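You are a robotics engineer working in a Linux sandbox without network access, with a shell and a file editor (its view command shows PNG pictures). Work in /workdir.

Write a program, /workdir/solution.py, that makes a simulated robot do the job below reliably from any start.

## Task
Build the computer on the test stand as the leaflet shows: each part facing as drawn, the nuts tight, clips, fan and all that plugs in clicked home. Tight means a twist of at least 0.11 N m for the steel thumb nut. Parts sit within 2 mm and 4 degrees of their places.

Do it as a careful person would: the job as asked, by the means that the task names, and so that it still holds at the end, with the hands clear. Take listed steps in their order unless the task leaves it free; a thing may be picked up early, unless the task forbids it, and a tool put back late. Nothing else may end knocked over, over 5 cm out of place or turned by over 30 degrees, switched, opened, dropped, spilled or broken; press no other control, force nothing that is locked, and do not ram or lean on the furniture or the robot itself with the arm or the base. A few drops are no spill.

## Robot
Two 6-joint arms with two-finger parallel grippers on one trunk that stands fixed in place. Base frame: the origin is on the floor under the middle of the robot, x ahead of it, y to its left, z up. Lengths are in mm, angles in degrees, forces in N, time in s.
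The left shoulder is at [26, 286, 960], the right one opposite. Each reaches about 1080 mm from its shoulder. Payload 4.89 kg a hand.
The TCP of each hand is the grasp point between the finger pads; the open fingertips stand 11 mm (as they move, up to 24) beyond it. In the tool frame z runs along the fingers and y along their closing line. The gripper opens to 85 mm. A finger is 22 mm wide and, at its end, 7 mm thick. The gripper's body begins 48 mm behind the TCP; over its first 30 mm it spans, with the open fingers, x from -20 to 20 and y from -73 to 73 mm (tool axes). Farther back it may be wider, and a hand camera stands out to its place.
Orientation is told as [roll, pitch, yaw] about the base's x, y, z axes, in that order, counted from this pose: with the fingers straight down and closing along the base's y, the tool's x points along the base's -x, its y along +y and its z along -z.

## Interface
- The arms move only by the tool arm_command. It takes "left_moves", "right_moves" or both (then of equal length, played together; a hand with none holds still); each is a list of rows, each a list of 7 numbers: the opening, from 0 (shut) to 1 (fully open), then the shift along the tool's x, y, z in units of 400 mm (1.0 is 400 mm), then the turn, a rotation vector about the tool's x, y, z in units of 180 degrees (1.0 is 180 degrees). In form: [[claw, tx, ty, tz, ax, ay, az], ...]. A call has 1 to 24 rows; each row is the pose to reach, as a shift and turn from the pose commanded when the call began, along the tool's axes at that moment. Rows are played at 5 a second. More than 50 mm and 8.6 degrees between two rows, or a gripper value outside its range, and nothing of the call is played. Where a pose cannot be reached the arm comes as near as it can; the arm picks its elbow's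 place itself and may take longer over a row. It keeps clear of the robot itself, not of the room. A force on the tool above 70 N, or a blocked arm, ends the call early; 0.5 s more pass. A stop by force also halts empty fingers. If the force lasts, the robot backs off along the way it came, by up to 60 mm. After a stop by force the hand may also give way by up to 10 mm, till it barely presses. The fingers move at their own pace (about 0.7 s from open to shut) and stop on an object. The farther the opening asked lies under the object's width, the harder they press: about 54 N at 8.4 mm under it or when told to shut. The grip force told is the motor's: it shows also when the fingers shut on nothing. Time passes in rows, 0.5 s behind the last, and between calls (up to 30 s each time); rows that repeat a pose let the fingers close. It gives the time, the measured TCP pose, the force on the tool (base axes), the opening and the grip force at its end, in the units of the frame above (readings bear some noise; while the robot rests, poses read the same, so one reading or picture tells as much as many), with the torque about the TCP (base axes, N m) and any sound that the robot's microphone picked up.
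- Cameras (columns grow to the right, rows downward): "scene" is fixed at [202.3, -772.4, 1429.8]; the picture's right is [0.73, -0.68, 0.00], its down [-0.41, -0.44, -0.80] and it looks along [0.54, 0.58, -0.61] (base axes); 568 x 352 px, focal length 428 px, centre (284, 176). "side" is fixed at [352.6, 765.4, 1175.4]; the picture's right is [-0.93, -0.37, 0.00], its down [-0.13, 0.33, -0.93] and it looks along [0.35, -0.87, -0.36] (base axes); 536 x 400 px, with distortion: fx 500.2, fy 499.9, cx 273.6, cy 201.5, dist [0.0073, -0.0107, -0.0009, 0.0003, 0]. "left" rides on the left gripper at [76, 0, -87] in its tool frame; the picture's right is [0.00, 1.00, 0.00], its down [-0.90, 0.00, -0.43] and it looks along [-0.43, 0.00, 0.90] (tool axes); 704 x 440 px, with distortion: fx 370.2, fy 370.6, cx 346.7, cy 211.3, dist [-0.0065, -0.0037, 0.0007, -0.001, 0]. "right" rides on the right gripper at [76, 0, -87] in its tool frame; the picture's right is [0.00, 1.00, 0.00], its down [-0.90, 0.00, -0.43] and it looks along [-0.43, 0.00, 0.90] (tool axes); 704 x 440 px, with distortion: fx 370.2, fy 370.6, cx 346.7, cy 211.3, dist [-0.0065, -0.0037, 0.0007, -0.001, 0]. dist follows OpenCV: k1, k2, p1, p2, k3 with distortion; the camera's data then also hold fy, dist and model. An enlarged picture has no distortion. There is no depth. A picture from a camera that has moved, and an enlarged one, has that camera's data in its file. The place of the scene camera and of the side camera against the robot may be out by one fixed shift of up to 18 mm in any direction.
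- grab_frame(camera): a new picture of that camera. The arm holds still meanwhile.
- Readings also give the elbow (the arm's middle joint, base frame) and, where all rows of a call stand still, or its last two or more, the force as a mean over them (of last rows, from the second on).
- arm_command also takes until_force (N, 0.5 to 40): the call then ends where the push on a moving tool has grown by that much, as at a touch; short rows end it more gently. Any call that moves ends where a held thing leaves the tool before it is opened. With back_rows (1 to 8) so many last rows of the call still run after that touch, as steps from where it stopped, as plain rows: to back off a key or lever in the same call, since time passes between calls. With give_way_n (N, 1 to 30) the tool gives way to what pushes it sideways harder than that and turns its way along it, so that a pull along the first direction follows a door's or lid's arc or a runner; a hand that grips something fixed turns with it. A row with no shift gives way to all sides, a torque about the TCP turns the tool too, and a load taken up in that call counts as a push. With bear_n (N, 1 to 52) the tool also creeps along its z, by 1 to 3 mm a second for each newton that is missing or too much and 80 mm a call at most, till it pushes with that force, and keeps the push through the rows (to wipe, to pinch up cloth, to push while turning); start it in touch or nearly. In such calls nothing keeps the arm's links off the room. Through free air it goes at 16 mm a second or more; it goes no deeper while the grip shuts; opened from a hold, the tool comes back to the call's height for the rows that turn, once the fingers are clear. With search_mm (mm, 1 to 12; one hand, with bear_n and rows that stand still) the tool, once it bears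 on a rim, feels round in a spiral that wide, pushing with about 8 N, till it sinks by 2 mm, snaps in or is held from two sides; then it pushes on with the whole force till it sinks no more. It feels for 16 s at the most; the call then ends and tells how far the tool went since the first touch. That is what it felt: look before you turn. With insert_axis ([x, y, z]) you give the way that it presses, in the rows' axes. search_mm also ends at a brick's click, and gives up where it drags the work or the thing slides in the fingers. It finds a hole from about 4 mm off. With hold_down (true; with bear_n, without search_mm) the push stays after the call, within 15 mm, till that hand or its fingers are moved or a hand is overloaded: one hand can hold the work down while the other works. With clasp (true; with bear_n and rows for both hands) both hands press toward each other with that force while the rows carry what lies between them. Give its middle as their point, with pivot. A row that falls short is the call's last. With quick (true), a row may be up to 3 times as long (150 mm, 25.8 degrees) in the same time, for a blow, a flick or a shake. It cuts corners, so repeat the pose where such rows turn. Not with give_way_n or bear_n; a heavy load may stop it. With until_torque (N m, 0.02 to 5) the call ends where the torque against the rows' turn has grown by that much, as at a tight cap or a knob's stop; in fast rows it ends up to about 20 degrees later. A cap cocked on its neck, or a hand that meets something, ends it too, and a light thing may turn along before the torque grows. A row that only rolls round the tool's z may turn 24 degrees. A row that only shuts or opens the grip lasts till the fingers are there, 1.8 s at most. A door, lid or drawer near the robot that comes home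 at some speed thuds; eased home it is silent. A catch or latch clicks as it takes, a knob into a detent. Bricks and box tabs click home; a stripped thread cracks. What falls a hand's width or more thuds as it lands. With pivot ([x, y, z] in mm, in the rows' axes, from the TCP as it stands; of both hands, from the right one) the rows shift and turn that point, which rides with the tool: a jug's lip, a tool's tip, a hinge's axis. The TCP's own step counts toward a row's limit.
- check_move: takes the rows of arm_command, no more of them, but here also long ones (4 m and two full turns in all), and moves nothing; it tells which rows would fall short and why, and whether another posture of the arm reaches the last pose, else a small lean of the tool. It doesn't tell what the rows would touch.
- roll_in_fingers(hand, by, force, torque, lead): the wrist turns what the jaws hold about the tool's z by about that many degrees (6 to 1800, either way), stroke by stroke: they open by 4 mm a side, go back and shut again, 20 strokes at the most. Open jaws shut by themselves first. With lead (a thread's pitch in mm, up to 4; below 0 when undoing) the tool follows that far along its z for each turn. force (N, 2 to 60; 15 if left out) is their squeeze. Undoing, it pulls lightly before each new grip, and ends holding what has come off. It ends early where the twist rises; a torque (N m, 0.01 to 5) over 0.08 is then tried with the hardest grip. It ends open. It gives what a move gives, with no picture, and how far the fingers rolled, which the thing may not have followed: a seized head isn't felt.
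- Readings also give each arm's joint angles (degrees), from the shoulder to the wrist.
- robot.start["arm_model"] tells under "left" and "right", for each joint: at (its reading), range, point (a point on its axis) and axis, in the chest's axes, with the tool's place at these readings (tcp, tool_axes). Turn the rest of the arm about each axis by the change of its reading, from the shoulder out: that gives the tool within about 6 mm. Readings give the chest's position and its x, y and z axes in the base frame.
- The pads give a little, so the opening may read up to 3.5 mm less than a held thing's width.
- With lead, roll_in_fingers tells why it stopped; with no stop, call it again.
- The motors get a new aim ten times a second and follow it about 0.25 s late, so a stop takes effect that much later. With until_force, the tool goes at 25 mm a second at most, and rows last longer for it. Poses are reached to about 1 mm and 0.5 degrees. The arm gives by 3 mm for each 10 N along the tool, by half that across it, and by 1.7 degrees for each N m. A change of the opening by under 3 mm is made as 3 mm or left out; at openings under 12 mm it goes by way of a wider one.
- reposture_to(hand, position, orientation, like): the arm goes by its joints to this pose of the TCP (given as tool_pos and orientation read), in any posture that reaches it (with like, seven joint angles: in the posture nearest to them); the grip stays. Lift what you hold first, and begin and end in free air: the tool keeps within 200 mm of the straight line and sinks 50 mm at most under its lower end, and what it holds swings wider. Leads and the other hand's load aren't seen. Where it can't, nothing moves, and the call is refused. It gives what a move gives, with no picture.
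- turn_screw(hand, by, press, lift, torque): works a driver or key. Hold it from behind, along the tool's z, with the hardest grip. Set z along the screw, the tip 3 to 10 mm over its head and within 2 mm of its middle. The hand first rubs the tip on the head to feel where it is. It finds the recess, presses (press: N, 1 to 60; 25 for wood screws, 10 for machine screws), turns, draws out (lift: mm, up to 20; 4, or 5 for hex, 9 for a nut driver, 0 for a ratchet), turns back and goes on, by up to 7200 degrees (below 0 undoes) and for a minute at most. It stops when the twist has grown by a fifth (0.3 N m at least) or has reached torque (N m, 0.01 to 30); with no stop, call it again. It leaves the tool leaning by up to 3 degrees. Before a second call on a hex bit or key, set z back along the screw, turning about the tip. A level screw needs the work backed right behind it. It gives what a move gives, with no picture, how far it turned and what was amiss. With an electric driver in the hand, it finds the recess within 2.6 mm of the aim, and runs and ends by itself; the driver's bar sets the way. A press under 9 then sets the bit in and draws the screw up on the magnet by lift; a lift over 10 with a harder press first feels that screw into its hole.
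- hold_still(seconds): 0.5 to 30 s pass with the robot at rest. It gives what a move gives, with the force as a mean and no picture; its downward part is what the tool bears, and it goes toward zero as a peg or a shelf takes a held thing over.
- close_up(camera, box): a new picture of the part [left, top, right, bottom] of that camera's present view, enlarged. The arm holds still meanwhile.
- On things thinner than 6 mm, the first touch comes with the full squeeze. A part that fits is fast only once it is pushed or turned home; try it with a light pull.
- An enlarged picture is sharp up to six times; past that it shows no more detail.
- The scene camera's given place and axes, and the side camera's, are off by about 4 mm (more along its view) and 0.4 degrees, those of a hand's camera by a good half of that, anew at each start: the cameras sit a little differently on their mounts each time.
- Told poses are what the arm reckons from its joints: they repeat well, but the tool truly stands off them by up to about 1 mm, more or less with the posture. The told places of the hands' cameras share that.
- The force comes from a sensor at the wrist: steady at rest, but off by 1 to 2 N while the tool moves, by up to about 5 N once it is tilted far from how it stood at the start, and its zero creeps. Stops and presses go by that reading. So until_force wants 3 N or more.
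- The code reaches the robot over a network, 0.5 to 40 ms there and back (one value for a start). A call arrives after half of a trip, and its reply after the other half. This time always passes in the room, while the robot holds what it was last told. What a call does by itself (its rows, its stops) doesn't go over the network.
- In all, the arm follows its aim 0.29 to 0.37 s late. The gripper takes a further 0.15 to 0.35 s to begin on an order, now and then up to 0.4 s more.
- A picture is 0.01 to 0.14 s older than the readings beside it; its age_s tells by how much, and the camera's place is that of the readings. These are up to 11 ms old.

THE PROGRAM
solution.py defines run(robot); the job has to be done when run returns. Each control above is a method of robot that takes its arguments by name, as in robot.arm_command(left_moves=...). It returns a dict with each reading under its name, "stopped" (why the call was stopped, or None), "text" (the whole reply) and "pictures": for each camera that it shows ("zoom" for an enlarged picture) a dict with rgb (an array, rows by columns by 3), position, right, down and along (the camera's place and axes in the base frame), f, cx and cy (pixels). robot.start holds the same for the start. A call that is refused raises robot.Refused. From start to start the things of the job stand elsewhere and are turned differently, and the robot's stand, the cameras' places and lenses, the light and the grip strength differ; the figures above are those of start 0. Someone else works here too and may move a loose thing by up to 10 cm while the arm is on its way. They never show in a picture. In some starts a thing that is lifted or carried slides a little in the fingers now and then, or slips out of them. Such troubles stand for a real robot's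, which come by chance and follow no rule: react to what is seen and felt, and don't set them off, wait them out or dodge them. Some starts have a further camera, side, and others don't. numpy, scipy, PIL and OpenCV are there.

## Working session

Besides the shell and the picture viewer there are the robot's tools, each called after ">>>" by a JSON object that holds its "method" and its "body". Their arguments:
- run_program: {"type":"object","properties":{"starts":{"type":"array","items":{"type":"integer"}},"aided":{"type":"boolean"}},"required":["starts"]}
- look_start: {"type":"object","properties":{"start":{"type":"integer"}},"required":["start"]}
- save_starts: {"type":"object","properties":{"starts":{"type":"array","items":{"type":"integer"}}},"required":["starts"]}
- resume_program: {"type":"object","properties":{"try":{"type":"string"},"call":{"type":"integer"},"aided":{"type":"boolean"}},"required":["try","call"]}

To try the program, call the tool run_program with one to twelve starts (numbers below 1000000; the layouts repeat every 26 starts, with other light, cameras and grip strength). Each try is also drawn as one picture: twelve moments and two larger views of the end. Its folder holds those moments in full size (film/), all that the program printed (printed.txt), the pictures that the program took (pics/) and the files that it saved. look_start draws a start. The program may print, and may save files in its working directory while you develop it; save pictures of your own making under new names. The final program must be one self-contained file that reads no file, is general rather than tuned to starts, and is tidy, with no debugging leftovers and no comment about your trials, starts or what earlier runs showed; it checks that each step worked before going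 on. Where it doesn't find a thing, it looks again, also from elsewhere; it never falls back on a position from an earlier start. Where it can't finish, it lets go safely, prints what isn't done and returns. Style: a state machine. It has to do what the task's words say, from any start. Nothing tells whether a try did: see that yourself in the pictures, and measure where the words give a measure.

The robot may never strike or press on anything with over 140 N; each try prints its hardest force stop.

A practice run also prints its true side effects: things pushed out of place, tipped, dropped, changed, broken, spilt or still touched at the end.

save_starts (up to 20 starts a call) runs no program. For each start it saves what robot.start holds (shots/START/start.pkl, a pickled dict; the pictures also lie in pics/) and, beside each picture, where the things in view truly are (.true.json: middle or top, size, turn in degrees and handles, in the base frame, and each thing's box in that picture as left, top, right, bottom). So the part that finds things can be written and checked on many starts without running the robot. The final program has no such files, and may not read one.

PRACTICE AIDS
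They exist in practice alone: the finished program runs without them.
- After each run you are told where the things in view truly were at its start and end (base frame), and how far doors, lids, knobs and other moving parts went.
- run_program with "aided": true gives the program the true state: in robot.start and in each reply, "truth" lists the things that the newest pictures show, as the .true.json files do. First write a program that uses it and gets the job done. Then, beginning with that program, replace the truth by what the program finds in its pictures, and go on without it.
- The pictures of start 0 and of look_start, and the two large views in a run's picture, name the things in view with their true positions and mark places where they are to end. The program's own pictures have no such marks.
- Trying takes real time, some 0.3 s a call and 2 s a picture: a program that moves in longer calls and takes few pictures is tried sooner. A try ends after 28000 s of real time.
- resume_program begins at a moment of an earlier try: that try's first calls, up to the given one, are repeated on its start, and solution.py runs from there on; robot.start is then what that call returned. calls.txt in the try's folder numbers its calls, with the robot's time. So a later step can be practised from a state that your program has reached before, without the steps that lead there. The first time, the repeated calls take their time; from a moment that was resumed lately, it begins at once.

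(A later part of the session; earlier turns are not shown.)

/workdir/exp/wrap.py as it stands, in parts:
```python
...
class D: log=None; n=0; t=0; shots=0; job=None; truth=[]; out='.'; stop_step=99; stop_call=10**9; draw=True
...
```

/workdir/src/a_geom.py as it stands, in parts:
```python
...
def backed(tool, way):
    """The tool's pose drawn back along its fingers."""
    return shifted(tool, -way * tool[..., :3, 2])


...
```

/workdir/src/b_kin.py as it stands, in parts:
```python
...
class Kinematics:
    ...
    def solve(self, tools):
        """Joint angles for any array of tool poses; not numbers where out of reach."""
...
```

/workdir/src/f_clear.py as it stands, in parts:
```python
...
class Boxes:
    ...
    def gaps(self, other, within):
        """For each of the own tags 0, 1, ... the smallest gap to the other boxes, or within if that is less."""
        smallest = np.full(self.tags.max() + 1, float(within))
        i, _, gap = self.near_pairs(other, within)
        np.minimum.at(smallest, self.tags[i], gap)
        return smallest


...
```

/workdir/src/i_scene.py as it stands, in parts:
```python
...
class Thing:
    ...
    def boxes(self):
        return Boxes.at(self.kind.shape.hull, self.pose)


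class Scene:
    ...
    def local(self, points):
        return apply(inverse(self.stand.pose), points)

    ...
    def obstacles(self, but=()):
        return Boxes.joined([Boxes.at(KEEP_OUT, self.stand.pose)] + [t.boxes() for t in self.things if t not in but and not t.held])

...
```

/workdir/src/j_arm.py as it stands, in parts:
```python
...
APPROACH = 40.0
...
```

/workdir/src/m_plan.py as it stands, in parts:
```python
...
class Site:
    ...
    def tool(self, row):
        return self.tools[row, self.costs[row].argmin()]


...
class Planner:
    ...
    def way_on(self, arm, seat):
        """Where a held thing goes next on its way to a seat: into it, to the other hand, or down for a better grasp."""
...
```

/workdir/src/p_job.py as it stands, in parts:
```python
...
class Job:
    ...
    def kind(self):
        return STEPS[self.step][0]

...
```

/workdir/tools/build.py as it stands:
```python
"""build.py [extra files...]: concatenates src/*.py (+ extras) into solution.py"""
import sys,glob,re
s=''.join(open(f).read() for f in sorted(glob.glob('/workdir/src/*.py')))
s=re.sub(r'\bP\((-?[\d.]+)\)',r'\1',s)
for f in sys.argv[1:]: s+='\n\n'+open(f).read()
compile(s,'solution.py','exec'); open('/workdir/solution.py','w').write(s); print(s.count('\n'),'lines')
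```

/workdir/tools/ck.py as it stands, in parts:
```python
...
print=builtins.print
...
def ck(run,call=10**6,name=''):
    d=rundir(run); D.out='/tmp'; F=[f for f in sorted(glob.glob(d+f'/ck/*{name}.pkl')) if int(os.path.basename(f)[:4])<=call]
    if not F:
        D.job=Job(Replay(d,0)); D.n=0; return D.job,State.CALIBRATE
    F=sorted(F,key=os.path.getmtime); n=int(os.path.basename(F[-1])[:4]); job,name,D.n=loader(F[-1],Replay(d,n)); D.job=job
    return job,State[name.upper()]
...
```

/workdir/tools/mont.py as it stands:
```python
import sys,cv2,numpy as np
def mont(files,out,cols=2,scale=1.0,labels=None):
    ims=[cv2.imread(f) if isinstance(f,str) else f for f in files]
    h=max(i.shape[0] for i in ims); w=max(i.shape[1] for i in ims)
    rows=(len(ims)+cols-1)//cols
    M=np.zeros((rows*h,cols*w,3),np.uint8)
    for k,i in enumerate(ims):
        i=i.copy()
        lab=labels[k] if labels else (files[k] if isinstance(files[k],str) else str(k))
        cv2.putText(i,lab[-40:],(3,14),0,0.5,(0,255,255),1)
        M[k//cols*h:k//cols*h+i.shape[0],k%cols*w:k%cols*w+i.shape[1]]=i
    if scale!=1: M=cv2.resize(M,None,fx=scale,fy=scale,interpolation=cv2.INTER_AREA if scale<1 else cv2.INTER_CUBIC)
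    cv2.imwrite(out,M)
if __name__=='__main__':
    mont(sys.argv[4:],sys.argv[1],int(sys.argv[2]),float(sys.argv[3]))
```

```bash
cd /workdir; cat src/i_scene.py
```

```text
# ----------------------------------------------------------------------------
# The scene: what is where.
# ----------------------------------------------------------------------------

# Boxes in the stand's frame: the benches, the wall, the leaflet's prop, and the neighbours' work on either side.
KEEP_OUT = [((-2000, 2000), (-262, 600), (-740, 0)), ((-2000, 2000), (322, 600), (0, 1200)),
            ((-215, 205), (160, 330), (0, 55)), ((-215, 205), (215, 330), (0, 150)),
            ((-1200, -535), (-230, 330), (0, 55)), ((-1200, -600), (120, 330), (0, 280)),
            ((-1250, -690), (-190, 330), (0, 420)), ((575, 1200), (-330, 100), (0, 45))]
BENCH_AREA = ((-530, 580), (-275, 300))
FREE_BENCH = ((-452, 462), (-240, 280), (0, 0))
SPOT_YAWS = 12
USUAL_BENCH_HEIGHT = 740.0
SURE, LIKELY, POSSIBLE = 0.42, 0.28, 0.2
# The share of its edges that close views confirm of a thing that is really there.
CRISP = 0.46


class Thing:
    """A thing that was found; seat is its place once it is fitted, and stuck tells that no hand got at it."""

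    def __init__(self, kind, placed, score=1.0):
        self.kind, self.pose, self.score = kind, placed, score
        self.seat, self.held, self.exact, self.stuck = None, False, False, False
        self.failed_grasps = []

    @property
    def centre(self):
        return apply(self.pose, self.kind.shape.centre)

    @property
    def body(self):
        return self.kind.shape, self.pose

    @property
    def loose(self):
        return bool(self.kind.grips) and self.seat is None and not self.held

    @property
    def movable(self):
        return self.loose and not self.stuck

    def boxes(self):
        return Boxes.at(self.kind.shape.hull, self.pose)


class Scene:
    """All that is known to be on the bench or in a hand, and the places at which a sighting proved false."""

    def __init__(self, stand):
        self.stand, self.leaflet = Thing(STAND, stand), Thing(LEAFLET, stand @ LEAFLET_BY_STAND)
        self.things = [self.stand, self.leaflet]
        self.false_sightings = []

    @property
    def level(self):
        return self.stand.pose[2, 3]

    def local(self, points):
        return apply(inverse(self.stand.pose), points)

    def of_kind(self, kind):
        return [thing for thing in self.things if thing.kind is kind]

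    def missing(self, kind, score=0.0):
        """How many of a kind are not known with at least that score."""
        return kind.count - sum(thing.score >= score for thing in self.of_kind(kind))

    def near(self, point, gap, but=None):
        """The things, not in a hand, that may come within a gap of a point."""
        return [thing for thing in self.things
                if thing is not but and not thing.held and length(thing.centre - point) < gap + thing.kind.shape.radius]

    def obstacles(self, but=()):
        return Boxes.joined([Boxes.at(KEEP_OUT, self.stand.pose)] + [t.boxes() for t in self.things if t not in but and not t.held])

    def occluders(self, kind, placed, but=None):
        return [thing.body for thing in self.near(apply(placed, kind.shape.centre), kind.shape.radius + 15, but)]

    def plausible(self, kind, placed, but=None):
        """Whether a pose is on the bench or on something, and sunk neither into it nor into another thing."""
        centre = apply(placed, kind.shape.centre)
        lowest = apply(placed, kind.shape.vertices)[:, 2].min() - self.level
        if not (self.on_bench(centre) and -5 < lowest < 85):
            return False
        near = self.near(centre, kind.shape.radius + 10, but)
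        boxes = Boxes.at(kind.shape.hull, placed, 0)
        if lowest > 23 and all(thing is self.leaflet or boxes.gaps(thing.boxes(), 9)[0] >= 9 for thing in near):
            return False
        on_leaflet = apply(inverse(self.leaflet.pose), centre)
        if abs(on_leaflet[0]) < 205 and on_leaflet[2] < 1:
            return False
        points = apply(placed, kind.shape.inside) + 2.5 * EZ * bool(kind.grips)
        rivals = [thing for thing in near if kind in FIXTURES or thing.kind not in FIXTURES + [PEDESTAL]]
        return all(thing.kind.shape.holds(apply(inverse(thing.pose), points)).mean() < 0.15 for thing in rivals)

    def loose_in(self, boxes, but=None):
        """The loose things that reach into boxes, the highest first."""
        return sorted((thing for thing in self.things if thing.movable and thing is not but and thing.boxes().gaps(boxes, 1)[0] < 0),
                      key=lambda thing: -thing.centre[2])

    def lying_on(self, thing):
        """The loose thing that would be lifted along with this one, if any."""
        def overlap(lifted, still):
            return -Boxes.at(lifted.kind.shape.hull, shifted(lifted.pose, EZ * vec(4, 9, 16)[:, None]), 0).gaps(still.boxes(), 1)[0]

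        near = [other for other in self.near(thing.centre, thing.kind.shape.radius, thing) if other.movable]
        return next((other for other in near if overlap(thing, other) > max(1.5, overlap(other, thing) + 0.5)), None)

    def free_spots(self, thing, up, shoulders):
        """Poses, in rounds of SPOT_YAWS, in which a thing can lie with a direction of its own up, and their costs.

        Spots cost more where only one arm reaches them, and near the bench's edge for what may roll.
        """
        attitude = thing.kind.shape.resting(up)
        places, costs = self._places_on_rest(thing) if thing.kind is BOARD else self._free_places(thing, attitude)
        costs += sum(np.maximum(length((places - shoulder)[:, :2]) - 860, 0) / 12 for shoulder in shoulders)
        if thing.kind.turns == ROUND and abs(up[2]) < 0.5:
            costs += np.maximum(FREE_BENCH[1][0] + 50 - self.local(places)[:, 1], 0) / 8
        best = []
        for k in np.argsort(costs)[:np.isfinite(costs).sum()]:
            if len(best) < 50 and np.sum(length(places[best] - places[k]) < 70) < (50 if thing.kind is BOARD else 8):
                best.append(k)
        spots = pose(places[best, None], self.stand.pose[:3, :3] @ yaws(SPOT_YAWS)) @ attitude
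        spots, costs = spots.reshape(-1, 4, 4), np.repeat(costs[best], SPOT_YAWS)
        if thing.kind is BOARD:
            around = [Boxes.at(KEEP_OUT[1:], self.stand.pose)] + [t.boxes() for t in self.things if t.kind not in (BOARD, REST)]
            gaps = Boxes.at(BOARD.shape.hull[:2], spots).gaps(Boxes.joined(around), 6)
            costs += np.where(gaps > 1, 6 / np.maximum(gaps, 1), np.inf)
        return spots, costs

    def _places_on_rest(self, board):
        """Points on the board's rest, which is under where the board has lain unless it was seen, and their costs."""
        middle = next((rest.centre for rest in self.of_kind(REST)), board.centre)
        shifts = np.array([(x, y, 0) for x in range(-45, 46, 15) for y in range(-45, 46, 15)])
        return middle * (1, 1, 0) + (self.level + REST.shape.high[2]) * EZ + shifts, length(shifts) / 25

    def _free_places(self, thing, attitude):
        """Points on the bench, the rack and the block, and their costs by the room that they leave round a thing."""
        radius = length(apply(attitude, thing.kind.shape.vertices)[:, :2]).max()
        places, rooms = [], []
        for ground in [None] + [holder for holder in self.things if holder.kind in (RACK, BLOCK)]:
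            xs, ys, (_, top) = ground.kind.shape.spans[0] if ground else FREE_BENCH
            axes = [np.linspace(low + 0.8 * radius + 6, high - 0.8 * radius - 6, int((high - low) / 15)) for low, high in (xs, ys)]
            grid = apply((ground or self.stand).pose, list(itertools.product(*axes, [top])))
            around = [Boxes.at(KEEP_OUT[1:], self.stand.pose)] + [t.boxes() for t in self.things if t not in (thing, ground)]
            if ground and radius < 20:
                around.append(Boxes.at(ground.kind.shape.spans[1:], ground.pose))
            if not ground or 1.6 * radius + 12 < min(np.ptp(xs), np.ptp(ys)):
                places.append(grid)
                rooms.append(Boxes.at([((0, 0), (0, 0), (-top, 60))], pose(grid)).gaps(Boxes.joined(around), radius + 32) - radius)
        places, rooms = np.concatenate(places), np.concatenate(rooms)
        costs = 80 / np.maximum(rooms, 1) + length(places - self.stand.pose[:3, 3]) / 200 + 20 * (length((places - thing.centre)[:, :2]) < 50)
        return places, np.where(rooms > 3, costs, np.inf)

    def meeting_places(self):
        """Points at which two hands may meet, and their costs: low over the bench is best."""
        places = np.array(list(itertools.product((-400, -290, -190, 0, 190, 290, 400), (-330, -195, -70), (75, 125, 190))))
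        return apply(self.stand.pose, places), places[:, 2] / 80 + 4 * (places[:, 1] < BENCH_AREA[1][0]) + (places[:, 0] == 0)

    def covered(self, point, view):
        """Whether a view shows known parts round a point: they hide it, or their colours are what is seen there."""
        pixels, distances = view.project(point + 4.5 * direction(np.arange(0, 360, 60)))
        depth, owner, colour, normal = trace([thing.body for thing in self.near(point, 10) if thing.kind.grips], view, pixels)
        explained = colour_match(view.sample(pixels), expected_features(colour, normal)) > 0.55
        return np.mean((owner >= 0) & (explained | (depth < distances - 3))) > 0.6

    def on_bench(self, points):
        x, y, _ = np.moveaxis(self.local(points), -1, 0)
        return (BENCH_AREA[0][0] < x) & (x < BENCH_AREA[0][1]) & (BENCH_AREA[1][0] < y) & (y < BENCH_AREA[1][1])

    def shows(self, view, points):
        """Which points are on the bench and not hidden from a view by the leaflet."""
        eye, ends = (apply(inverse(self.leaflet.pose), place) for place in (view.position, points))
        crossing = eye + (ends - eye) * eye[2] / (eye[2] - ends[..., 2:])
        hidden = (eye[2] * ends[..., 2] < 0) & (np.abs(crossing[..., 0]) < 208) & (crossing[..., 1] > 10)
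        return self.on_bench(points) & ~hidden

    def _candidates(self, kinds, sights, all_ups):
        """Template matches on the bench and, for what may have fallen, on the mainboard."""
        found = candidates(kinds, sights, all_ups, self.shows)
        for board in self.of_kind(BOARD) * all_ups:
            radius = BOARD.shape.radius
            raised = [(view, apply(board.pose, 2 * EZ), radius) for view, middle, reach in sights if length(middle - board.centre) < reach + radius]
            on_board = candidates([kind for kind in kinds if kind in PARTS[1:]], raised, True,
                                  lambda view, points: np.all(np.abs(apply(inverse(board.pose), points)) < BOARD.shape.high + 5, -1))
            found = {kind: matches + on_board.get(kind, []) for kind, matches in found.items()}
        return found

    def discover(self, sights, kinds, all_ups=False):
        """Look in the sights for the things of these kinds that are not known for sure."""
        views, kinds = [view for view, _, _ in sights], [kind for kind in kinds if self.missing(kind, SURE) > 0]
        for kind, matches in self._candidates(kinds, sights, all_ups).items():
            wanted, apart = self.missing(kind, SURE), max(0.3 * kind.shape.radius, 9)
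            known = [thing.centre for thing in self.of_kind(kind) if thing.score >= SURE and not thing.held]
            known += [place for false_kind, place in self.false_sightings if false_kind is kind]
            found, tried = [thing for thing in self.of_kind(kind) if thing.score < SURE], []
            self.things = [thing for thing in self.things if thing not in found]
            matches.sort(key=lambda match: -match[0] * kind.likelihood(match[1])
                         * (0.4 if self.covered(apply(match[1], kind.shape.centre), match[2]) else 1))
            for _, start, view in matches:
                centre = apply(start, kind.shape.centre)
                sure = [thing.centre for thing in found if thing.score >= SURE]
                if len(sure) >= wanted or len(tried) >= 3 * wanted + (16 if all_ups else 6):
                    break
                if any(length((centre - place)[:2]) < apart for place in known + sure):
                    continue
                if any(shift < 4 and turn < 15 for shift, turn in (distance(start, other) for other in tried)):
                    continue
                tried.append(start)
                chosen = [view] + best_views([v for v in views if v is not view], centre, 2 + 2 * (kind.cell > 2))
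                score, placed = refine(kind, start, chosen, self.occluders(kind, start), 2.5 * kind.cell + 2)
                score *= 0.6 if kind.cell == 1 and self.covered(centre, view) else 1
                if score > POSSIBLE and self.plausible(kind, placed):
                    found.append(Thing(kind, nut_way_round(placed, EZ) if kind is NUT else placed, score))
            for thing in sorted(found, key=lambda thing: -thing.score):
                if self.missing(kind) > 0 and self.plausible(kind, thing.pose):
                    self.things.append(thing)

    def relocate(self, thing, views, least):
        """Fit a loose thing exactly to close views.  Tells whether it is there, with at least that share of its edges."""
        kind, others = thing.kind, self.occluders(thing.kind, thing.pose, thing)

        def fitted(start, reach, thorough):
            score, placed = refine(kind, start, views, others, reach, thorough)
            return score * self.plausible(kind, placed, thing), placed

        best = fitted(thing.pose, 7, True)
        if best[0] < 0.55:
            ground = thing.centre * (1, 1, 0) + EZ * max(apply(thing.pose, kind.shape.vertices)[:, 2].min(), self.level)
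            matches = candidates([kind], [(view, ground, 12 + 0.5 * kind.shape.radius) for view in views], True)[kind]
            starts = [start for _, start, _ in matches[:4]] + [shifted(thing.pose, rise * EZ) for rise in (7, -7)]
            starts += [shifted(best[1], way * (2 + 2 * kind.cell) * axis) for axis in best[1][:3, :3].T for way in (1, -1)]
            starts += [spun(kind, best[1], rot(axis, lean)) for axis in (EX, EY, EZ) for lean in (18, -18) if abs(best[1][2, :3] @ axis) < 0.8]
            tries = [fitted(start, 2.5 * kind.cell + 2, False) for start in starts]
            for _, start in sorted(tries, key=lambda result: -result[0])[:2]:
                best = max(best, fitted(start, 2, True), key=lambda result: result[0])
        score, placed = best
        edges = kind.faint * edge_quality(kind.shape, placed, views, others, budget=200, tolerance=0.5)[0]
        if score < POSSIBLE or edges < least:
            return False
        thing.score, thing.exact = max(score, SURE) if edges >= CRISP else LIKELY, True
        if kind is NUT:
            placed = nut_way_round(placed, thing.pose[:3, 2] + 0.1 * EZ)
        thing.pose = clip_way_round(placed, views) if kind is CLIP else placed
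        return True

    def unstick(self):
        """Something has been taken away, so each thing deserves a new try."""
        for thing in self.things:
            thing.stuck = False

    def nearest_loose(self, thing):
        """The loose thing that lies nearest to a thing, if it is within a hand's width."""
        gaps = {other: other.boxes().gaps(thing.boxes(), 40)[0] for other in self.things if other.movable and other is not thing}
        return min((other for other in gaps if gaps[other] < 40), key=gaps.get, default=None)

    def find_pedestal(self, sights):
        """The processor's pedestal is under it if that lies high with nothing else to bear it; else it shows."""
        for processor in self.of_kind(PROCESSOR):
            under = pose(processor.centre * (1, 1, 0) + self.level * EZ, rot(EZ, heading(processor.pose[:3, 0])))
            if processor.pose[2, 3] > self.level + 8 and self.plausible(PEDESTAL, under, processor):
                self.things.append(Thing(PEDESTAL, under))
        self.discover(sights, [PEDESTAL])

    def fit_leaflet(self, views):
        start = self.stand.pose @ LEAFLET_BY_STAND
        prior = start, stiffness((15, 5, 0.3), (0.3, 0.2, 2), self.stand.pose)
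        self.leaflet.pose = fit_shape(LEAFLET.shape, start, views, 16, prior, budget=100, finest=2).pose


def find_stand(views):
    """The stand's pose in pictures from high above, or None."""
    sights = [(view, view.on_level(view.centre, USUAL_BENCH_HEIGHT), 420) for view in views]
    results = []
    for _, start, view in candidates([STAND], sights)[STAND][:5]:
        chosen = [view] + best_views([v for v in views if v is not view], start[:3, 3], 2)
        placed = fit_shape(STAND.shape, start, chosen, 16, (start, stiffness(30, (0.3, 0.3, 10))), budget=200, finest=3).pose
        results.append((judge(STAND, placed, chosen, ()), placed))
    score, placed = max(results, key=lambda result: result[0], default=(0, None))
    return placed if score > POSSIBLE else None


def bench_gain(views, stand=None):
    """The gains that make the commonest greyish colour, round the stand if that is known, the bench's grey."""
    places = [(x, y, 0) for x in range(-400, 400, 12) for y in range(-240, 110, 12) if x < -135 or y < -125]
    colours = []
    for view in views:
        pixels = np.mgrid[:view.width:9, :view.height:9].reshape(2, -1).T if stand is None else view.project(apply(stand, places))[0]
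        pixels = pixels[view.holds(pixels) & ~view.behind_fingers(pixels)].astype(int)
        colours.append(cv2.blur(view.rgb, (5, 5))[pixels[:, 1], pixels[:, 0]])
    colours = np.concatenate(colours).astype(float)
    colours = colours[::1 + len(colours) // 800]
    features = colour_features(colours) * (0.4, 1, 1)
    alike = length(features[:, None] - features) < 0.05
    greyish = length(features[:, 1:]) < 0.3
    return np.float32(BENCH / np.median(colours[alike[(alike.sum(1) * greyish).argmax()]], axis=0))
```

```bash
cd /workdir/tools; export OMP_NUM_THREADS=1; timeout 500 python - <<'E' 2>&1 | tail -20
from ck import *
D.draw=False
job,st=ck('040_start46',913)
arm,pl=job.crew.holder,job.crew.planner
t=time.process_time()
w=pl.way_on(arm,job.seat)
print(job.kind.name,w.cost,w.arm.name,w.seats,np.round(job.scene.local(w.tool[:3,3])),time.process_time()-t)
print(w.arm.boxes(w.arm.kinematics.solve(backed(w.tool,APPROACH+10)[None]),w.grasp.width+14).gaps(job.scene.obstacles([w.grasp.thing]),25))
E
```

```text
[910]   way_over l9/t51/w13 in part [-3.9 -5.5 52.5][180. -10.   0.] 0.8s
graphics card 9.243977014729838 left False [-209.  -67.   90.] 0.8100729489999999
[25.]
```

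```bash
cd /workdir; export OMP_NUM_THREADS=1; cat cfg.py; python tools/build.py exp/wrap.py; wc solution.py; cp -r src old/src_ctx14a
```

```text
stop_step=99
3330 lines
  3330  20623 177491 solution.py
```

>>> {"method": "run_program", "body": {"starts": [42,47,48,49,50,51,52,53,55,57], "aided": false}}

```text
start 42: the program ran to its end; ended at 3606 s after 1552 calls; force stops 1, the hardest at 70 N; side effects: none; picture: runs/041_start42/film.png
truly, at the start (base frame, mm): mainboard middle [951.0, 278.0, 767.0], turned 17.0 degrees; processor middle [671.0, 12.0, 756.0], turned -9.0 degrees; finned cooler middle [686.0, -103.0, 758.0], turned -92.0 degrees; steel thumb nut middle [728.0, 31.0, 745.0], turned 22.0 degrees; steel thumb nut middle [755.0, 228.0, 757.0], turned 71.0 degrees; steel thumb nut middle [644.0, 191.0, 745.0], turned -41.0 degrees; steel thumb nut middle [699.0, -206.0, 755.0], turned 32.0 degrees; storage stick middle [687.0, -202.0, 745.0], turned 29.0 degrees; cooler clip middle [716.0, 289.0, 746.0], turned -156.0 degrees; cooler clip middle [894.0, 58.0, 746.0], turned 32.0 degrees; cooler fan middle [678.0, -460.0, 747.0], turned 101.0 degrees; desktop memory module middle [890.0, -453.0, 764.0], turned -90.0 degrees; desktop memory module middle [890.0, -491.0, 764.0], turned -90.0 degrees; power module middle [897.0, -555.0, 745.0], turned -152.0 degrees; network card middle [834.0, -21.0, 750.0], turned -63.0 degrees; graphics card middle [656.0, -335.0, 748.0], turned -120.0 degrees
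truly, at the end (base frame, mm): mainboard middle [865.0, -120.0, 773.0], turned -90.0 degrees; processor middle [912.0, -97.0, 767.0], turned -90.0 degrees; finned cooler middle [913.0, -98.0, 788.0], turned -90.0 degrees; steel thumb nut middle [782.0, -17.0, 765.0], turned -155.0 degrees; steel thumb nut middle [782.0, -223.0, 765.0], turned -154.0 degrees; steel thumb nut middle [948.0, -223.0, 765.0], turned -168.0 degrees; steel thumb nut middle [948.0, -17.0, 765.0], turned -36.0 degrees; storage stick middle [863.0, -80.0, 767.0], turned -90.0 degrees; cooler clip middle [913.0, -144.0, 793.0], turned -121.0 degrees; cooler clip middle [913.0, -52.0, 793.0], turned 109.0 degrees; cooler fan middle [913.0, -98.0, 809.0], turned 180.0 degrees; desktop memory module middle [877.0, -172.0, 777.0], turned -90.0 degrees; desktop memory module middle [877.0, -193.0, 777.0], turned -90.0 degrees; power module middle [870.0, -220.0, 780.0], turned -90.0 degrees; network card middle [831.0, -69.0, 783.0], turned -89.0 degrees; graphics card middle [804.0, -95.0, 790.0], turned -90.0 degrees
step 18 calls 1552 t 3606 real 3640 cpu 131 mem 405

start 47: the program ran to its end; ended at 2696 s after 1143 calls; force stops 0; side effects: none; picture: runs/041_start47/film.png
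truly, at the start (base frame, mm): mainboard middle [921.0, 285.0, 768.0], turned -13.0 degrees; processor middle [693.0, 9.0, 756.0], turned 11.0 degrees; finned cooler middle [683.0, -96.0, 758.0], turned -117.0 degrees; steel thumb nut middle [781.0, -97.0, 751.0], turned 82.0 degrees; steel thumb nut middle [670.0, 313.0, 745.0], turned 81.0 degrees; steel thumb nut middle [761.0, 45.0, 745.0], turned -147.0 degrees; steel thumb nut middle [714.0, 281.0, 745.0], turned -162.0 degrees; storage stick middle [697.0, -431.0, 745.0], turned -112.0 degrees; cooler clip middle [631.0, 96.0, 746.0], turned 8.0 degrees; cooler clip middle [625.0, 29.0, 746.0], turned 140.0 degrees; cooler fan middle [683.0, -279.0, 747.0], turned 127.0 degrees; desktop memory module middle [890.0, -453.0, 764.0], turned -90.0 degrees; desktop memory module middle [890.0, -491.0, 764.0], turned -90.0 degrees; power module middle [768.0, -253.0, 748.0], turned -90.0 degrees; network card middle [893.0, -212.0, 750.0], turned -16.0 degrees; graphics card middle [882.0, -103.0, 754.0], turned 99.0 degrees
truly, at the end (base frame, mm): mainboard middle [866.0, -120.0, 773.0], turned -90.0 degrees; processor middle [914.0, -98.0, 767.0], turned -90.0 degrees; finned cooler middle [914.0, -99.0, 788.0], turned 90.0 degrees; steel thumb nut middle [948.0, -17.0, 765.0], turned 29.0 degrees; steel thumb nut middle [948.0, -223.0, 765.0], turned 44.0 degrees; steel thumb nut middle [782.0, -17.0, 765.0], turned -64.0 degrees; steel thumb nut middle [782.0, -223.0, 765.0], turned -127.0 degrees; storage stick middle [864.0, -80.0, 767.0], turned -90.0 degrees; cooler clip middle [914.0, -144.0, 793.0], turned -118.0 degrees; cooler clip middle [914.0, -52.0, 793.0], turned 120.0 degrees; cooler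 fan middle [914.0, -99.0, 809.0], turned 180.0 degrees; desktop memory module middle [878.0, -172.0, 777.0], turned -90.0 degrees; desktop memory module middle [878.0, -193.0, 777.0], turned -90.0 degrees; power module middle [871.0, -220.0, 780.0], turned -90.0 degrees; network card middle [832.0, -70.0, 783.0], turned -90.0 degrees; graphics card middle [806.0, -95.0, 790.0], turned -90.0 degrees
step 19 calls 1143 t 2696 real 2817 cpu 93 mem 517

start 48: the program ran to its end; ended at 2837 s after 1208 calls; force stops 0; side effects: none; picture: runs/041_start48/film.png
truly, at the start (base frame, mm): mainboard middle [976.0, 295.0, 768.0], turned 3.0 degrees; processor middle [673.0, 4.0, 756.0], turned -19.0 degrees; finned cooler middle [702.0, -102.0, 758.0], turned -105.0 degrees; steel thumb nut middle [635.0, 133.0, 745.0], turned -105.0 degrees; steel thumb nut middle [748.0, 181.0, 757.0], turned 55.0 degrees; steel thumb nut middle [766.0, 289.0, 745.0], turned -14.0 degrees; steel thumb nut middle [879.0, -77.0, 751.0], turned -94.0 degrees; storage stick middle [685.0, -359.0, 745.0], turned -83.0 degrees; cooler clip middle [776.0, 46.0, 746.0], turned -118.0 degrees; cooler clip middle [688.0, 301.0, 746.0], turned 166.0 degrees; cooler fan middle [715.0, -217.0, 747.0], turned 1.0 degrees; desktop memory module middle [877.0, -460.0, 764.0], turned -90.0 degrees; desktop memory module middle [877.0, -498.0, 764.0], turned -90.0 degrees; power module middle [989.0, -379.0, 745.0], turned 82.0 degrees; network card middle [783.0, -185.0, 754.0], turned -81.0 degrees; graphics card middle [888.0, -213.0, 754.0], turned 27.0 degrees
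truly, at the end (base frame, mm): mainboard middle [864.0, -119.0, 773.0], turned -90.0 degrees; processor middle [912.0, -97.0, 767.0], turned -90.0 degrees; finned cooler middle [912.0, -97.0, 788.0], turned -90.0 degrees; steel thumb nut middle [782.0, -223.0, 765.0], turned 26.0 degrees; steel thumb nut middle [948.0, -17.0, 765.0], turned 153.0 degrees; steel thumb nut middle [948.0, -223.0, 765.0], turned -40.0 degrees; steel thumb nut middle [782.0, -17.0, 765.0], turned 173.0 degrees; storage stick middle [863.0, -79.0, 767.0], turned -90.0 degrees; cooler clip middle [913.0, -51.0, 793.0], turned 99.0 degrees; cooler clip middle [912.0, -143.0, 793.0], turned -108.0 degrees; cooler fan middle [912.0, -97.0, 809.0], turned 90.0 degrees; desktop memory module middle [876.0, -172.0, 777.0], turned -90.0 degrees; desktop memory module middle [876.0, -192.0, 777.0], turned -90.0 degrees; power module middle [869.0, -219.0, 780.0], turned -90.0 degrees; network card middle [831.0, -69.0, 783.0], turned -90.0 degrees; graphics card middle [804.0, -94.0, 790.0], turned -90.0 degrees
step 19 calls 1208 t 2836 real 2935 cpu 127 mem 405

start 49: the program ran to its end; ended at 2435 s after 1032 calls; force stops 0; side effects: none; picture: runs/041_start49/film.png
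truly, at the start (base frame, mm): mainboard middle [906.0, 260.0, 768.0], turned -68.0 degrees; processor middle [711.0, 23.0, 756.0], turned -1.0 degrees; finned cooler middle [695.0, -106.0, 758.0], turned -86.0 degrees; steel thumb nut middle [734.0, 150.0, 757.0], turned 115.0 degrees; steel thumb nut middle [872.0, -43.0, 751.0], turned 60.0 degrees; steel thumb nut middle [826.0, -59.0, 751.0], turned -107.0 degrees; steel thumb nut middle [728.0, 325.0, 745.0], turned -67.0 degrees; storage stick middle [677.0, -272.0, 745.0], turned -12.0 degrees; cooler clip middle [663.0, 296.0, 746.0], turned 61.0 degrees; cooler clip middle [864.0, -113.0, 752.0], turned 106.0 degrees; cooler fan middle [654.0, -210.0, 747.0], turned 86.0 degrees; desktop memory module middle [890.0, -453.0, 764.0], turned -90.0 degrees; desktop memory module middle [890.0, -491.0, 764.0], turned -90.0 degrees; power module middle [870.0, -227.0, 751.0], turned 115.0 degrees; network card middle [929.0, -80.0, 750.0], turned -80.0 degrees; graphics card middle [892.0, -623.0, 748.0], turned -134.0 degrees
truly, at the end (base frame, mm): mainboard middle [865.0, -119.0, 773.0], turned -90.0 degrees; processor middle [912.0, -97.0, 767.0], turned -90.0 degrees; finned cooler middle [913.0, -98.0, 788.0], turned 90.0 degrees; steel thumb nut middle [948.0, -17.0, 765.0], turned -137.0 degrees; steel thumb nut middle [782.0, -17.0, 765.0], turned -55.0 degrees; steel thumb nut middle [782.0, -223.0, 765.0], turned -170.0 degrees; steel thumb nut middle [948.0, -223.0, 765.0], turned -87.0 degrees; storage stick middle [863.0, -79.0, 767.0], turned -90.0 degrees; cooler clip middle [913.0, -143.0, 793.0], turned 59.0 degrees; cooler clip middle [913.0, -51.0, 793.0], turned 134.0 degrees;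 cooler fan middle [913.0, -98.0, 809.0], turned -180.0 degrees; desktop memory module middle [877.0, -171.0, 777.0], turned -90.0 degrees; desktop memory module middle [877.0, -192.0, 777.0], turned -90.0 degrees; power module middle [870.0, -219.0, 780.0], turned -90.0 degrees; network card middle [831.0, -69.0, 783.0], turned -90.0 degrees; graphics card middle [804.0, -94.0, 790.0], turned -90.0 degrees
step 19 calls 1032 t 2435 real 2511 cpu 83 mem 406

start 50: the program ran to its end; ended at 3022 s after 1330 calls; force stops 0; side effects: wd clock on the floor; picture: runs/041_start50/film.png
truly, at the start (base frame, mm): mainboard middle [885.0, 155.0, 769.0], turned -90.0 degrees; processor middle [713.0, 30.0, 756.0], turned -4.0 degrees; finned cooler middle [690.0, -100.0, 758.0], turned -86.0 degrees; steel thumb nut middle [707.0, 288.0, 745.0], turned 83.0 degrees; steel thumb nut middle [621.0, 95.0, 745.0], turned -57.0 degrees; steel thumb nut middle [653.0, 5.0, 745.0], turned 22.0 degrees; steel thumb nut middle [812.0, 301.0, 745.0], turned 133.0 degrees; storage stick middle [669.0, -305.0, 745.0], turned -57.0 degrees; cooler clip middle [632.0, 193.0, 746.0], turned -166.0 degrees; cooler clip middle [810.0, -60.0, 752.0], turned 75.0 degrees; cooler fan middle [696.0, -206.0, 747.0], turned -81.0 degrees; desktop memory module middle [890.0, -453.0, 764.0], turned -90.0 degrees; desktop memory module middle [890.0, -491.0, 764.0], turned -90.0 degrees; power module middle [819.0, -549.0, 745.0], turned -96.0 degrees; network card middle [677.0, -454.0, 744.0], turned -112.0 degrees; graphics card middle [822.0, -173.0, 754.0], turned 162.0 degrees
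truly, at the end (base frame, mm): mainboard middle [865.0, -119.0, 773.0], turned -90.0 degrees; processor middle [912.0, -97.0, 767.0], turned -89.0 degrees; finned cooler middle [912.0, -98.0, 788.0], turned -90.0 degrees; steel thumb nut middle [948.0, -223.0, 765.0], turned 47.0 degrees; steel thumb nut middle [782.0, -223.0, 765.0], turned -162.0 degrees; steel thumb nut middle [782.0, -17.0, 765.0], turned 80.0 degrees; steel thumb nut middle [948.0, -17.0, 765.0], turned 93.0 degrees; storage stick middle [862.0, -80.0, 767.0], turned -90.0 degrees; cooler clip middle [913.0, -143.0, 793.0], turned -120.0 degrees; cooler clip middle [912.0, -51.0, 793.0], turned 98.0 degrees; cooler fan middle [912.0, -98.0, 809.0], turned 179.0 degrees; desktop memory module middle [877.0, -171.0, 777.0], turned -90.0 degrees; desktop memory module middle [877.0, -192.0, 777.0], turned -90.0 degrees; power module middle [870.0, -219.0, 780.0], turned -90.0 degrees; network card middle [830.0, -69.0, 783.0], turned -90.0 degrees; graphics card middle [804.0, -94.0, 790.0], turned -90.0 degrees
step 18 calls 1330 t 3022 real 3079 cpu 175 mem 408

start 51: the program ran to its end; ended at 2560 s after 1100 calls; force stops 0; side effects: none; picture: runs/041_start51/film.png
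truly, at the start (base frame, mm): mainboard middle [969.0, 275.0, 770.0], turned -13.0 degrees; processor middle [710.0, 3.0, 756.0], turned 4.0 degrees; finned cooler middle [719.0, -109.0, 758.0], turned 53.0 degrees; steel thumb nut middle [749.0, 295.0, 745.0], turned 33.0 degrees; steel thumb nut middle [646.0, 33.0, 745.0], turned 8.0 degrees; steel thumb nut middle [829.0, 48.0, 745.0], turned 34.0 degrees; steel thumb nut middle [638.0, 242.0, 747.0], turned -114.0 degrees; storage stick middle [699.0, -422.0, 745.0], turned -80.0 degrees; cooler clip middle [698.0, 308.0, 746.0], turned -179.0 degrees; cooler clip middle [637.0, 296.0, 746.0], turned -176.0 degrees; cooler fan middle [678.0, -284.0, 747.0], turned -54.0 degrees; desktop memory module middle [890.0, -453.0, 764.0], turned -90.0 degrees; desktop memory module middle [890.0, -491.0, 764.0], turned -90.0 degrees; power module middle [697.0, -465.0, 752.0], turned -80.0 degrees; network card middle [1076.0, -452.0, 744.0], turned -57.0 degrees; graphics card middle [941.0, -352.0, 777.0], turned -90.0 degrees
truly, at the end (base frame, mm): mainboard middle [865.0, -121.0, 773.0], turned -90.0 degrees; processor middle [913.0, -99.0, 767.0], turned -90.0 degrees; finned cooler middle [912.0, -99.0, 788.0], turned -90.0 degrees; steel thumb nut middle [948.0, -223.0, 765.0], turned 9.0 degrees; steel thumb nut middle [948.0, -17.0, 765.0], turned 104.0 degrees; steel thumb nut middle [782.0, -17.0, 765.0], turned -32.0 degrees; steel thumb nut middle [782.0, -223.0, 765.0], turned 23.0 degrees; storage stick middle [863.0, -81.0, 767.0], turned -90.0 degrees; cooler clip middle [913.0, -53.0, 793.0], turned 120.0 degrees; cooler clip middle [913.0, -145.0, 793.0], turned -90.0 degrees; cooler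 fan middle [912.0, -99.0, 809.0], turned 0.0 degrees; desktop memory module middle [877.0, -173.0, 777.0], turned -90.0 degrees; desktop memory module middle [877.0, -194.0, 777.0], turned -90.0 degrees; power module middle [870.0, -221.0, 780.0], turned -90.0 degrees; network card middle [831.0, -70.0, 783.0], turned -90.0 degrees; graphics card middle [804.0, -95.0, 790.0], turned -90.0 degrees
step 19 calls 1100 t 2560 real 2666 cpu 116 mem 485

start 52: the program ran to its end; ended at 2750 s after 1167 calls; force stops 0; side effects: none; picture: runs/041_start52/film.png
truly, at the start (base frame, mm): mainboard middle [836.0, 263.0, 766.0], turned 94.0 degrees; processor middle [699.0, 20.0, 756.0], turned 1.0 degrees; finned cooler middle [685.0, -168.0, 758.0], turned 89.0 degrees; steel thumb nut middle [649.0, 299.0, 745.0], turned 78.0 degrees; steel thumb nut middle [627.0, -104.0, 745.0], turned 45.0 degrees; steel thumb nut middle [637.0, 115.0, 745.0], turned 32.0 degrees; steel thumb nut middle [632.0, -62.0, 745.0], turned 166.0 degrees; storage stick middle [693.0, -298.0, 745.0], turned -86.0 degrees; cooler clip middle [807.0, -142.0, 752.0], turned 101.0 degrees; cooler clip middle [638.0, 160.0, 746.0], turned 169.0 degrees; cooler fan middle [677.0, -454.0, 747.0], turned 30.0 degrees; desktop memory module middle [890.0, -453.0, 764.0], turned -90.0 degrees; desktop memory module middle [890.0, -491.0, 764.0], turned -90.0 degrees; power module middle [924.0, -537.0, 745.0], turned -109.0 degrees; network card middle [1029.0, -461.0, 744.0], turned -151.0 degrees; graphics card middle [720.0, -553.0, 748.0], turned -20.0 degrees
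truly, at the end (base frame, mm): mainboard middle [865.0, -119.0, 773.0], turned -90.0 degrees; processor middle [913.0, -97.0, 767.0], turned -90.0 degrees; finned cooler middle [913.0, -98.0, 788.0], turned -90.0 degrees; steel thumb nut middle [948.0, -223.0, 765.0], turned 89.0 degrees; steel thumb nut middle [948.0, -17.0, 765.0], turned 113.0 degrees; steel thumb nut middle [782.0, -223.0, 765.0], turned 111.0 degrees; steel thumb nut middle [782.0, -17.0, 765.0], turned -143.0 degrees; storage stick middle [863.0, -79.0, 767.0], turned -90.0 degrees; cooler clip middle [913.0, -52.0, 793.0], turned 106.0 degrees; cooler clip middle [913.0, -144.0, 793.0], turned -14.0 degrees; cooler fan middle [913.0, -98.0, 809.0], turned 89.0 degrees; desktop memory module middle [877.0, -171.0, 777.0], turned -90.0 degrees; desktop memory module middle [877.0, -193.0, 777.0], turned -90.0 degrees; power module middle [870.0, -219.0, 780.0], turned -90.0 degrees; network card middle [831.0, -68.0, 783.0], turned -90.0 degrees; graphics card middle [805.0, -93.0, 790.0], turned -90.0 degrees
step 19 calls 1167 t 2750 real 2910 cpu 107 mem 555

start 53: the program ran to its end; ended at 2421 s after 1014 calls; force stops 0; side effects: none; picture: runs/041_start53/film.png
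truly, at the start (base frame, mm): mainboard middle [866.0, 203.0, 769.0], turned -90.0 degrees; processor middle [711.0, 20.0, 756.0], turned 15.0 degrees; finned cooler middle [680.0, -163.0, 758.0], turned -180.0 degrees; steel thumb nut middle [663.0, 156.0, 757.0], turned 120.0 degrees; steel thumb nut middle [657.0, 288.0, 745.0], turned -19.0 degrees; steel thumb nut middle [744.0, 115.0, 757.0], turned 90.0 degrees; steel thumb nut middle [880.0, -108.0, 751.0], turned -22.0 degrees; storage stick middle [648.0, -66.0, 745.0], turned -102.0 degrees; cooler clip middle [778.0, 56.0, 746.0], turned -116.0 degrees; cooler clip middle [837.0, -191.0, 752.0], turned -97.0 degrees; cooler fan middle [672.0, -414.0, 747.0], turned -155.0 degrees; desktop memory module middle [890.0, -453.0, 764.0], turned -90.0 degrees; desktop memory module middle [890.0, -491.0, 764.0], turned -90.0 degrees; power module middle [706.0, -330.0, 745.0], turned 37.0 degrees; network card middle [934.0, -175.0, 750.0], turned -171.0 degrees; graphics card middle [725.0, -271.0, 757.0], turned -2.0 degrees
truly, at the end (base frame, mm): mainboard middle [864.0, -120.0, 773.0], turned -90.0 degrees; processor middle [912.0, -98.0, 767.0], turned -90.0 degrees; finned cooler middle [912.0, -98.0, 788.0], turned 90.0 degrees; steel thumb nut middle [782.0, -223.0, 765.0], turned 101.0 degrees; steel thumb nut middle [948.0, -223.0, 765.0], turned -25.0 degrees; steel thumb nut middle [782.0, -17.0, 765.0], turned -11.0 degrees; steel thumb nut middle [948.0, -17.0, 765.0], turned -73.0 degrees; storage stick middle [862.0, -80.0, 767.0], turned -90.0 degrees; cooler clip middle [912.0, -52.0, 793.0], turned 123.0 degrees; cooler clip middle [912.0, -144.0, 793.0], turned -110.0 degrees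; cooler fan middle [912.0, -98.0, 809.0], turned -90.0 degrees; desktop memory module middle [876.0, -172.0, 777.0], turned -90.0 degrees; desktop memory module middle [876.0, -193.0, 777.0], turned -90.0 degrees; power module middle [869.0, -220.0, 780.0], turned -90.0 degrees; network card middle [830.0, -69.0, 783.0], turned -90.0 degrees; graphics card middle [804.0, -94.0, 790.0], turned -90.0 degrees
step 19 calls 1014 t 2421 real 2482 cpu 91 mem 403

start 55: the program ran to its end; ended at 4707 s after 1987 calls; force stops 0; side effects: wd pin on the floor; picture: runs/041_start55/film.png
truly, at the start (base frame, mm): mainboard middle [883.0, 263.0, 766.0], turned -180.0 degrees; processor middle [697.0, -3.0, 756.0], turned 5.0 degrees; finned cooler middle [693.0, -106.0, 758.0], turned -92.0 degrees; steel thumb nut middle [767.0, 74.0, 747.0], turned -75.0 degrees; steel thumb nut middle [842.0, -42.0, 751.0], turned 102.0 degrees; steel thumb nut middle [909.0, -100.0, 751.0], turned 5.0 degrees; steel thumb nut middle [735.0, 289.0, 745.0], turned 104.0 degrees; storage stick middle [679.0, -366.0, 745.0], turned 91.0 degrees; cooler clip middle [685.0, 295.0, 746.0], turned 61.0 degrees; cooler clip middle [830.0, 40.0, 746.0], turned -111.0 degrees; cooler fan middle [682.0, -245.0, 747.0], turned 139.0 degrees; desktop memory module middle [890.0, -453.0, 764.0], turned -90.0 degrees; desktop memory module middle [890.0, -491.0, 764.0], turned -90.0 degrees; power module middle [652.0, -367.0, 749.0], turned -179.0 degrees; network card middle [807.0, -175.0, 750.0], turned -136.0 degrees; graphics card middle [854.0, -578.0, 748.0], turned -27.0 degrees
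truly, at the end (base frame, mm): mainboard middle [865.0, -120.0, 773.0], turned -90.0 degrees; processor middle [913.0, -98.0, 767.0], turned -90.0 degrees; finned cooler middle [913.0, -98.0, 788.0], turned 90.0 degrees; steel thumb nut middle [948.0, -17.0, 765.0], turned 11.0 degrees; steel thumb nut middle [782.0, -223.0, 765.0], turned -159.0 degrees; steel thumb nut middle [782.0, -17.0, 765.0], turned -92.0 degrees; steel thumb nut middle [948.0, -223.0, 765.0], turned -140.0 degrees; storage stick middle [863.0, -80.0, 767.0], turned -90.0 degrees; cooler clip middle [295.0, 12.0, 7.0], turned 50.0 degrees; cooler clip middle [913.0, -53.0, 793.0], turned 48.0 degrees; cooler fan middle [682.0, -245.0, 747.0], turned 139.0 degrees; desktop memory module middle [890.0, -453.0, 764.0], turned -90.0 degrees; desktop memory module middle [890.0, -491.0, 764.0], turned -90.0 degrees; power module middle [810.0, 155.0, 745.0], turned 60.0 degrees; network card middle [698.0, 165.0, 756.0], turned -22.0 degrees; graphics card middle [854.0, -578.0, 748.0], turned -27.0 degrees
step 9 calls 1987 t 4707 real 4208 cpu 480 mem 565

start 57: the program ran to its end; ended at 2189 s after 947 calls; force stops 1, the hardest at 87 N; side effects: none; picture: runs/041_start57/film.png
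truly, at the start (base frame, mm): mainboard middle [933.0, 248.0, 769.0], turned 99.0 degrees; processor middle [694.0, -4.0, 756.0], turned 20.0 degrees; finned cooler middle [687.0, -108.0, 758.0], turned -81.0 degrees; steel thumb nut middle [626.0, 42.0, 745.0], turned 118.0 degrees; steel thumb nut middle [871.0, -109.0, 751.0], turned 63.0 degrees; steel thumb nut middle [787.0, 88.0, 745.0], turned -12.0 degrees; steel thumb nut middle [664.0, 299.0, 745.0], turned -77.0 degrees; storage stick middle [663.0, -348.0, 745.0], turned -100.0 degrees; cooler clip middle [764.0, 247.0, 746.0], turned 87.0 degrees; cooler clip middle [763.0, -26.0, 752.0], turned 120.0 degrees; cooler fan middle [664.0, -242.0, 747.0], turned -83.0 degrees; desktop memory module middle [890.0, -453.0, 764.0], turned -90.0 degrees; desktop memory module middle [890.0, -491.0, 764.0], turned -90.0 degrees; power module middle [670.0, -434.0, 745.0], turned 56.0 degrees; network card middle [751.0, -219.0, 745.0], turned 72.0 degrees; graphics card middle [757.0, -561.0, 748.0], turned 11.0 degrees
truly, at the end (base frame, mm): mainboard middle [865.0, -119.0, 773.0], turned -90.0 degrees; processor middle [913.0, -97.0, 767.0], turned -90.0 degrees; finned cooler middle [912.0, -97.0, 788.0], turned 90.0 degrees; steel thumb nut middle [948.0, -17.0, 765.0], turned 143.0 degrees; steel thumb nut middle [782.0, -223.0, 765.0], turned -115.0 degrees; steel thumb nut middle [782.0, -17.0, 765.0], turned -64.0 degrees; steel thumb nut middle [948.0, -223.0, 765.0], turned -83.0 degrees; storage stick middle [863.0, -79.0, 767.0], turned -90.0 degrees; cooler clip middle [913.0, -143.0, 793.0], turned -129.0 degrees; cooler clip middle [913.0, -51.0, 793.0], turned 76.0 degrees; cooler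 fan middle [912.0, -97.0, 809.0], turned 0.0 degrees; desktop memory module middle [877.0, -171.0, 777.0], turned -90.0 degrees; desktop memory module middle [877.0, -202.0, 770.0], turned -131.0 degrees; power module middle [670.0, -434.0, 745.0], turned 56.0 degrees; network card middle [849.0, 68.0, 758.0], turned -178.0 degrees; graphics card middle [757.0, -561.0, 748.0], turned 11.0 degrees
step 12 calls 947 t 2189 real 2138 cpu 97 mem 410
```

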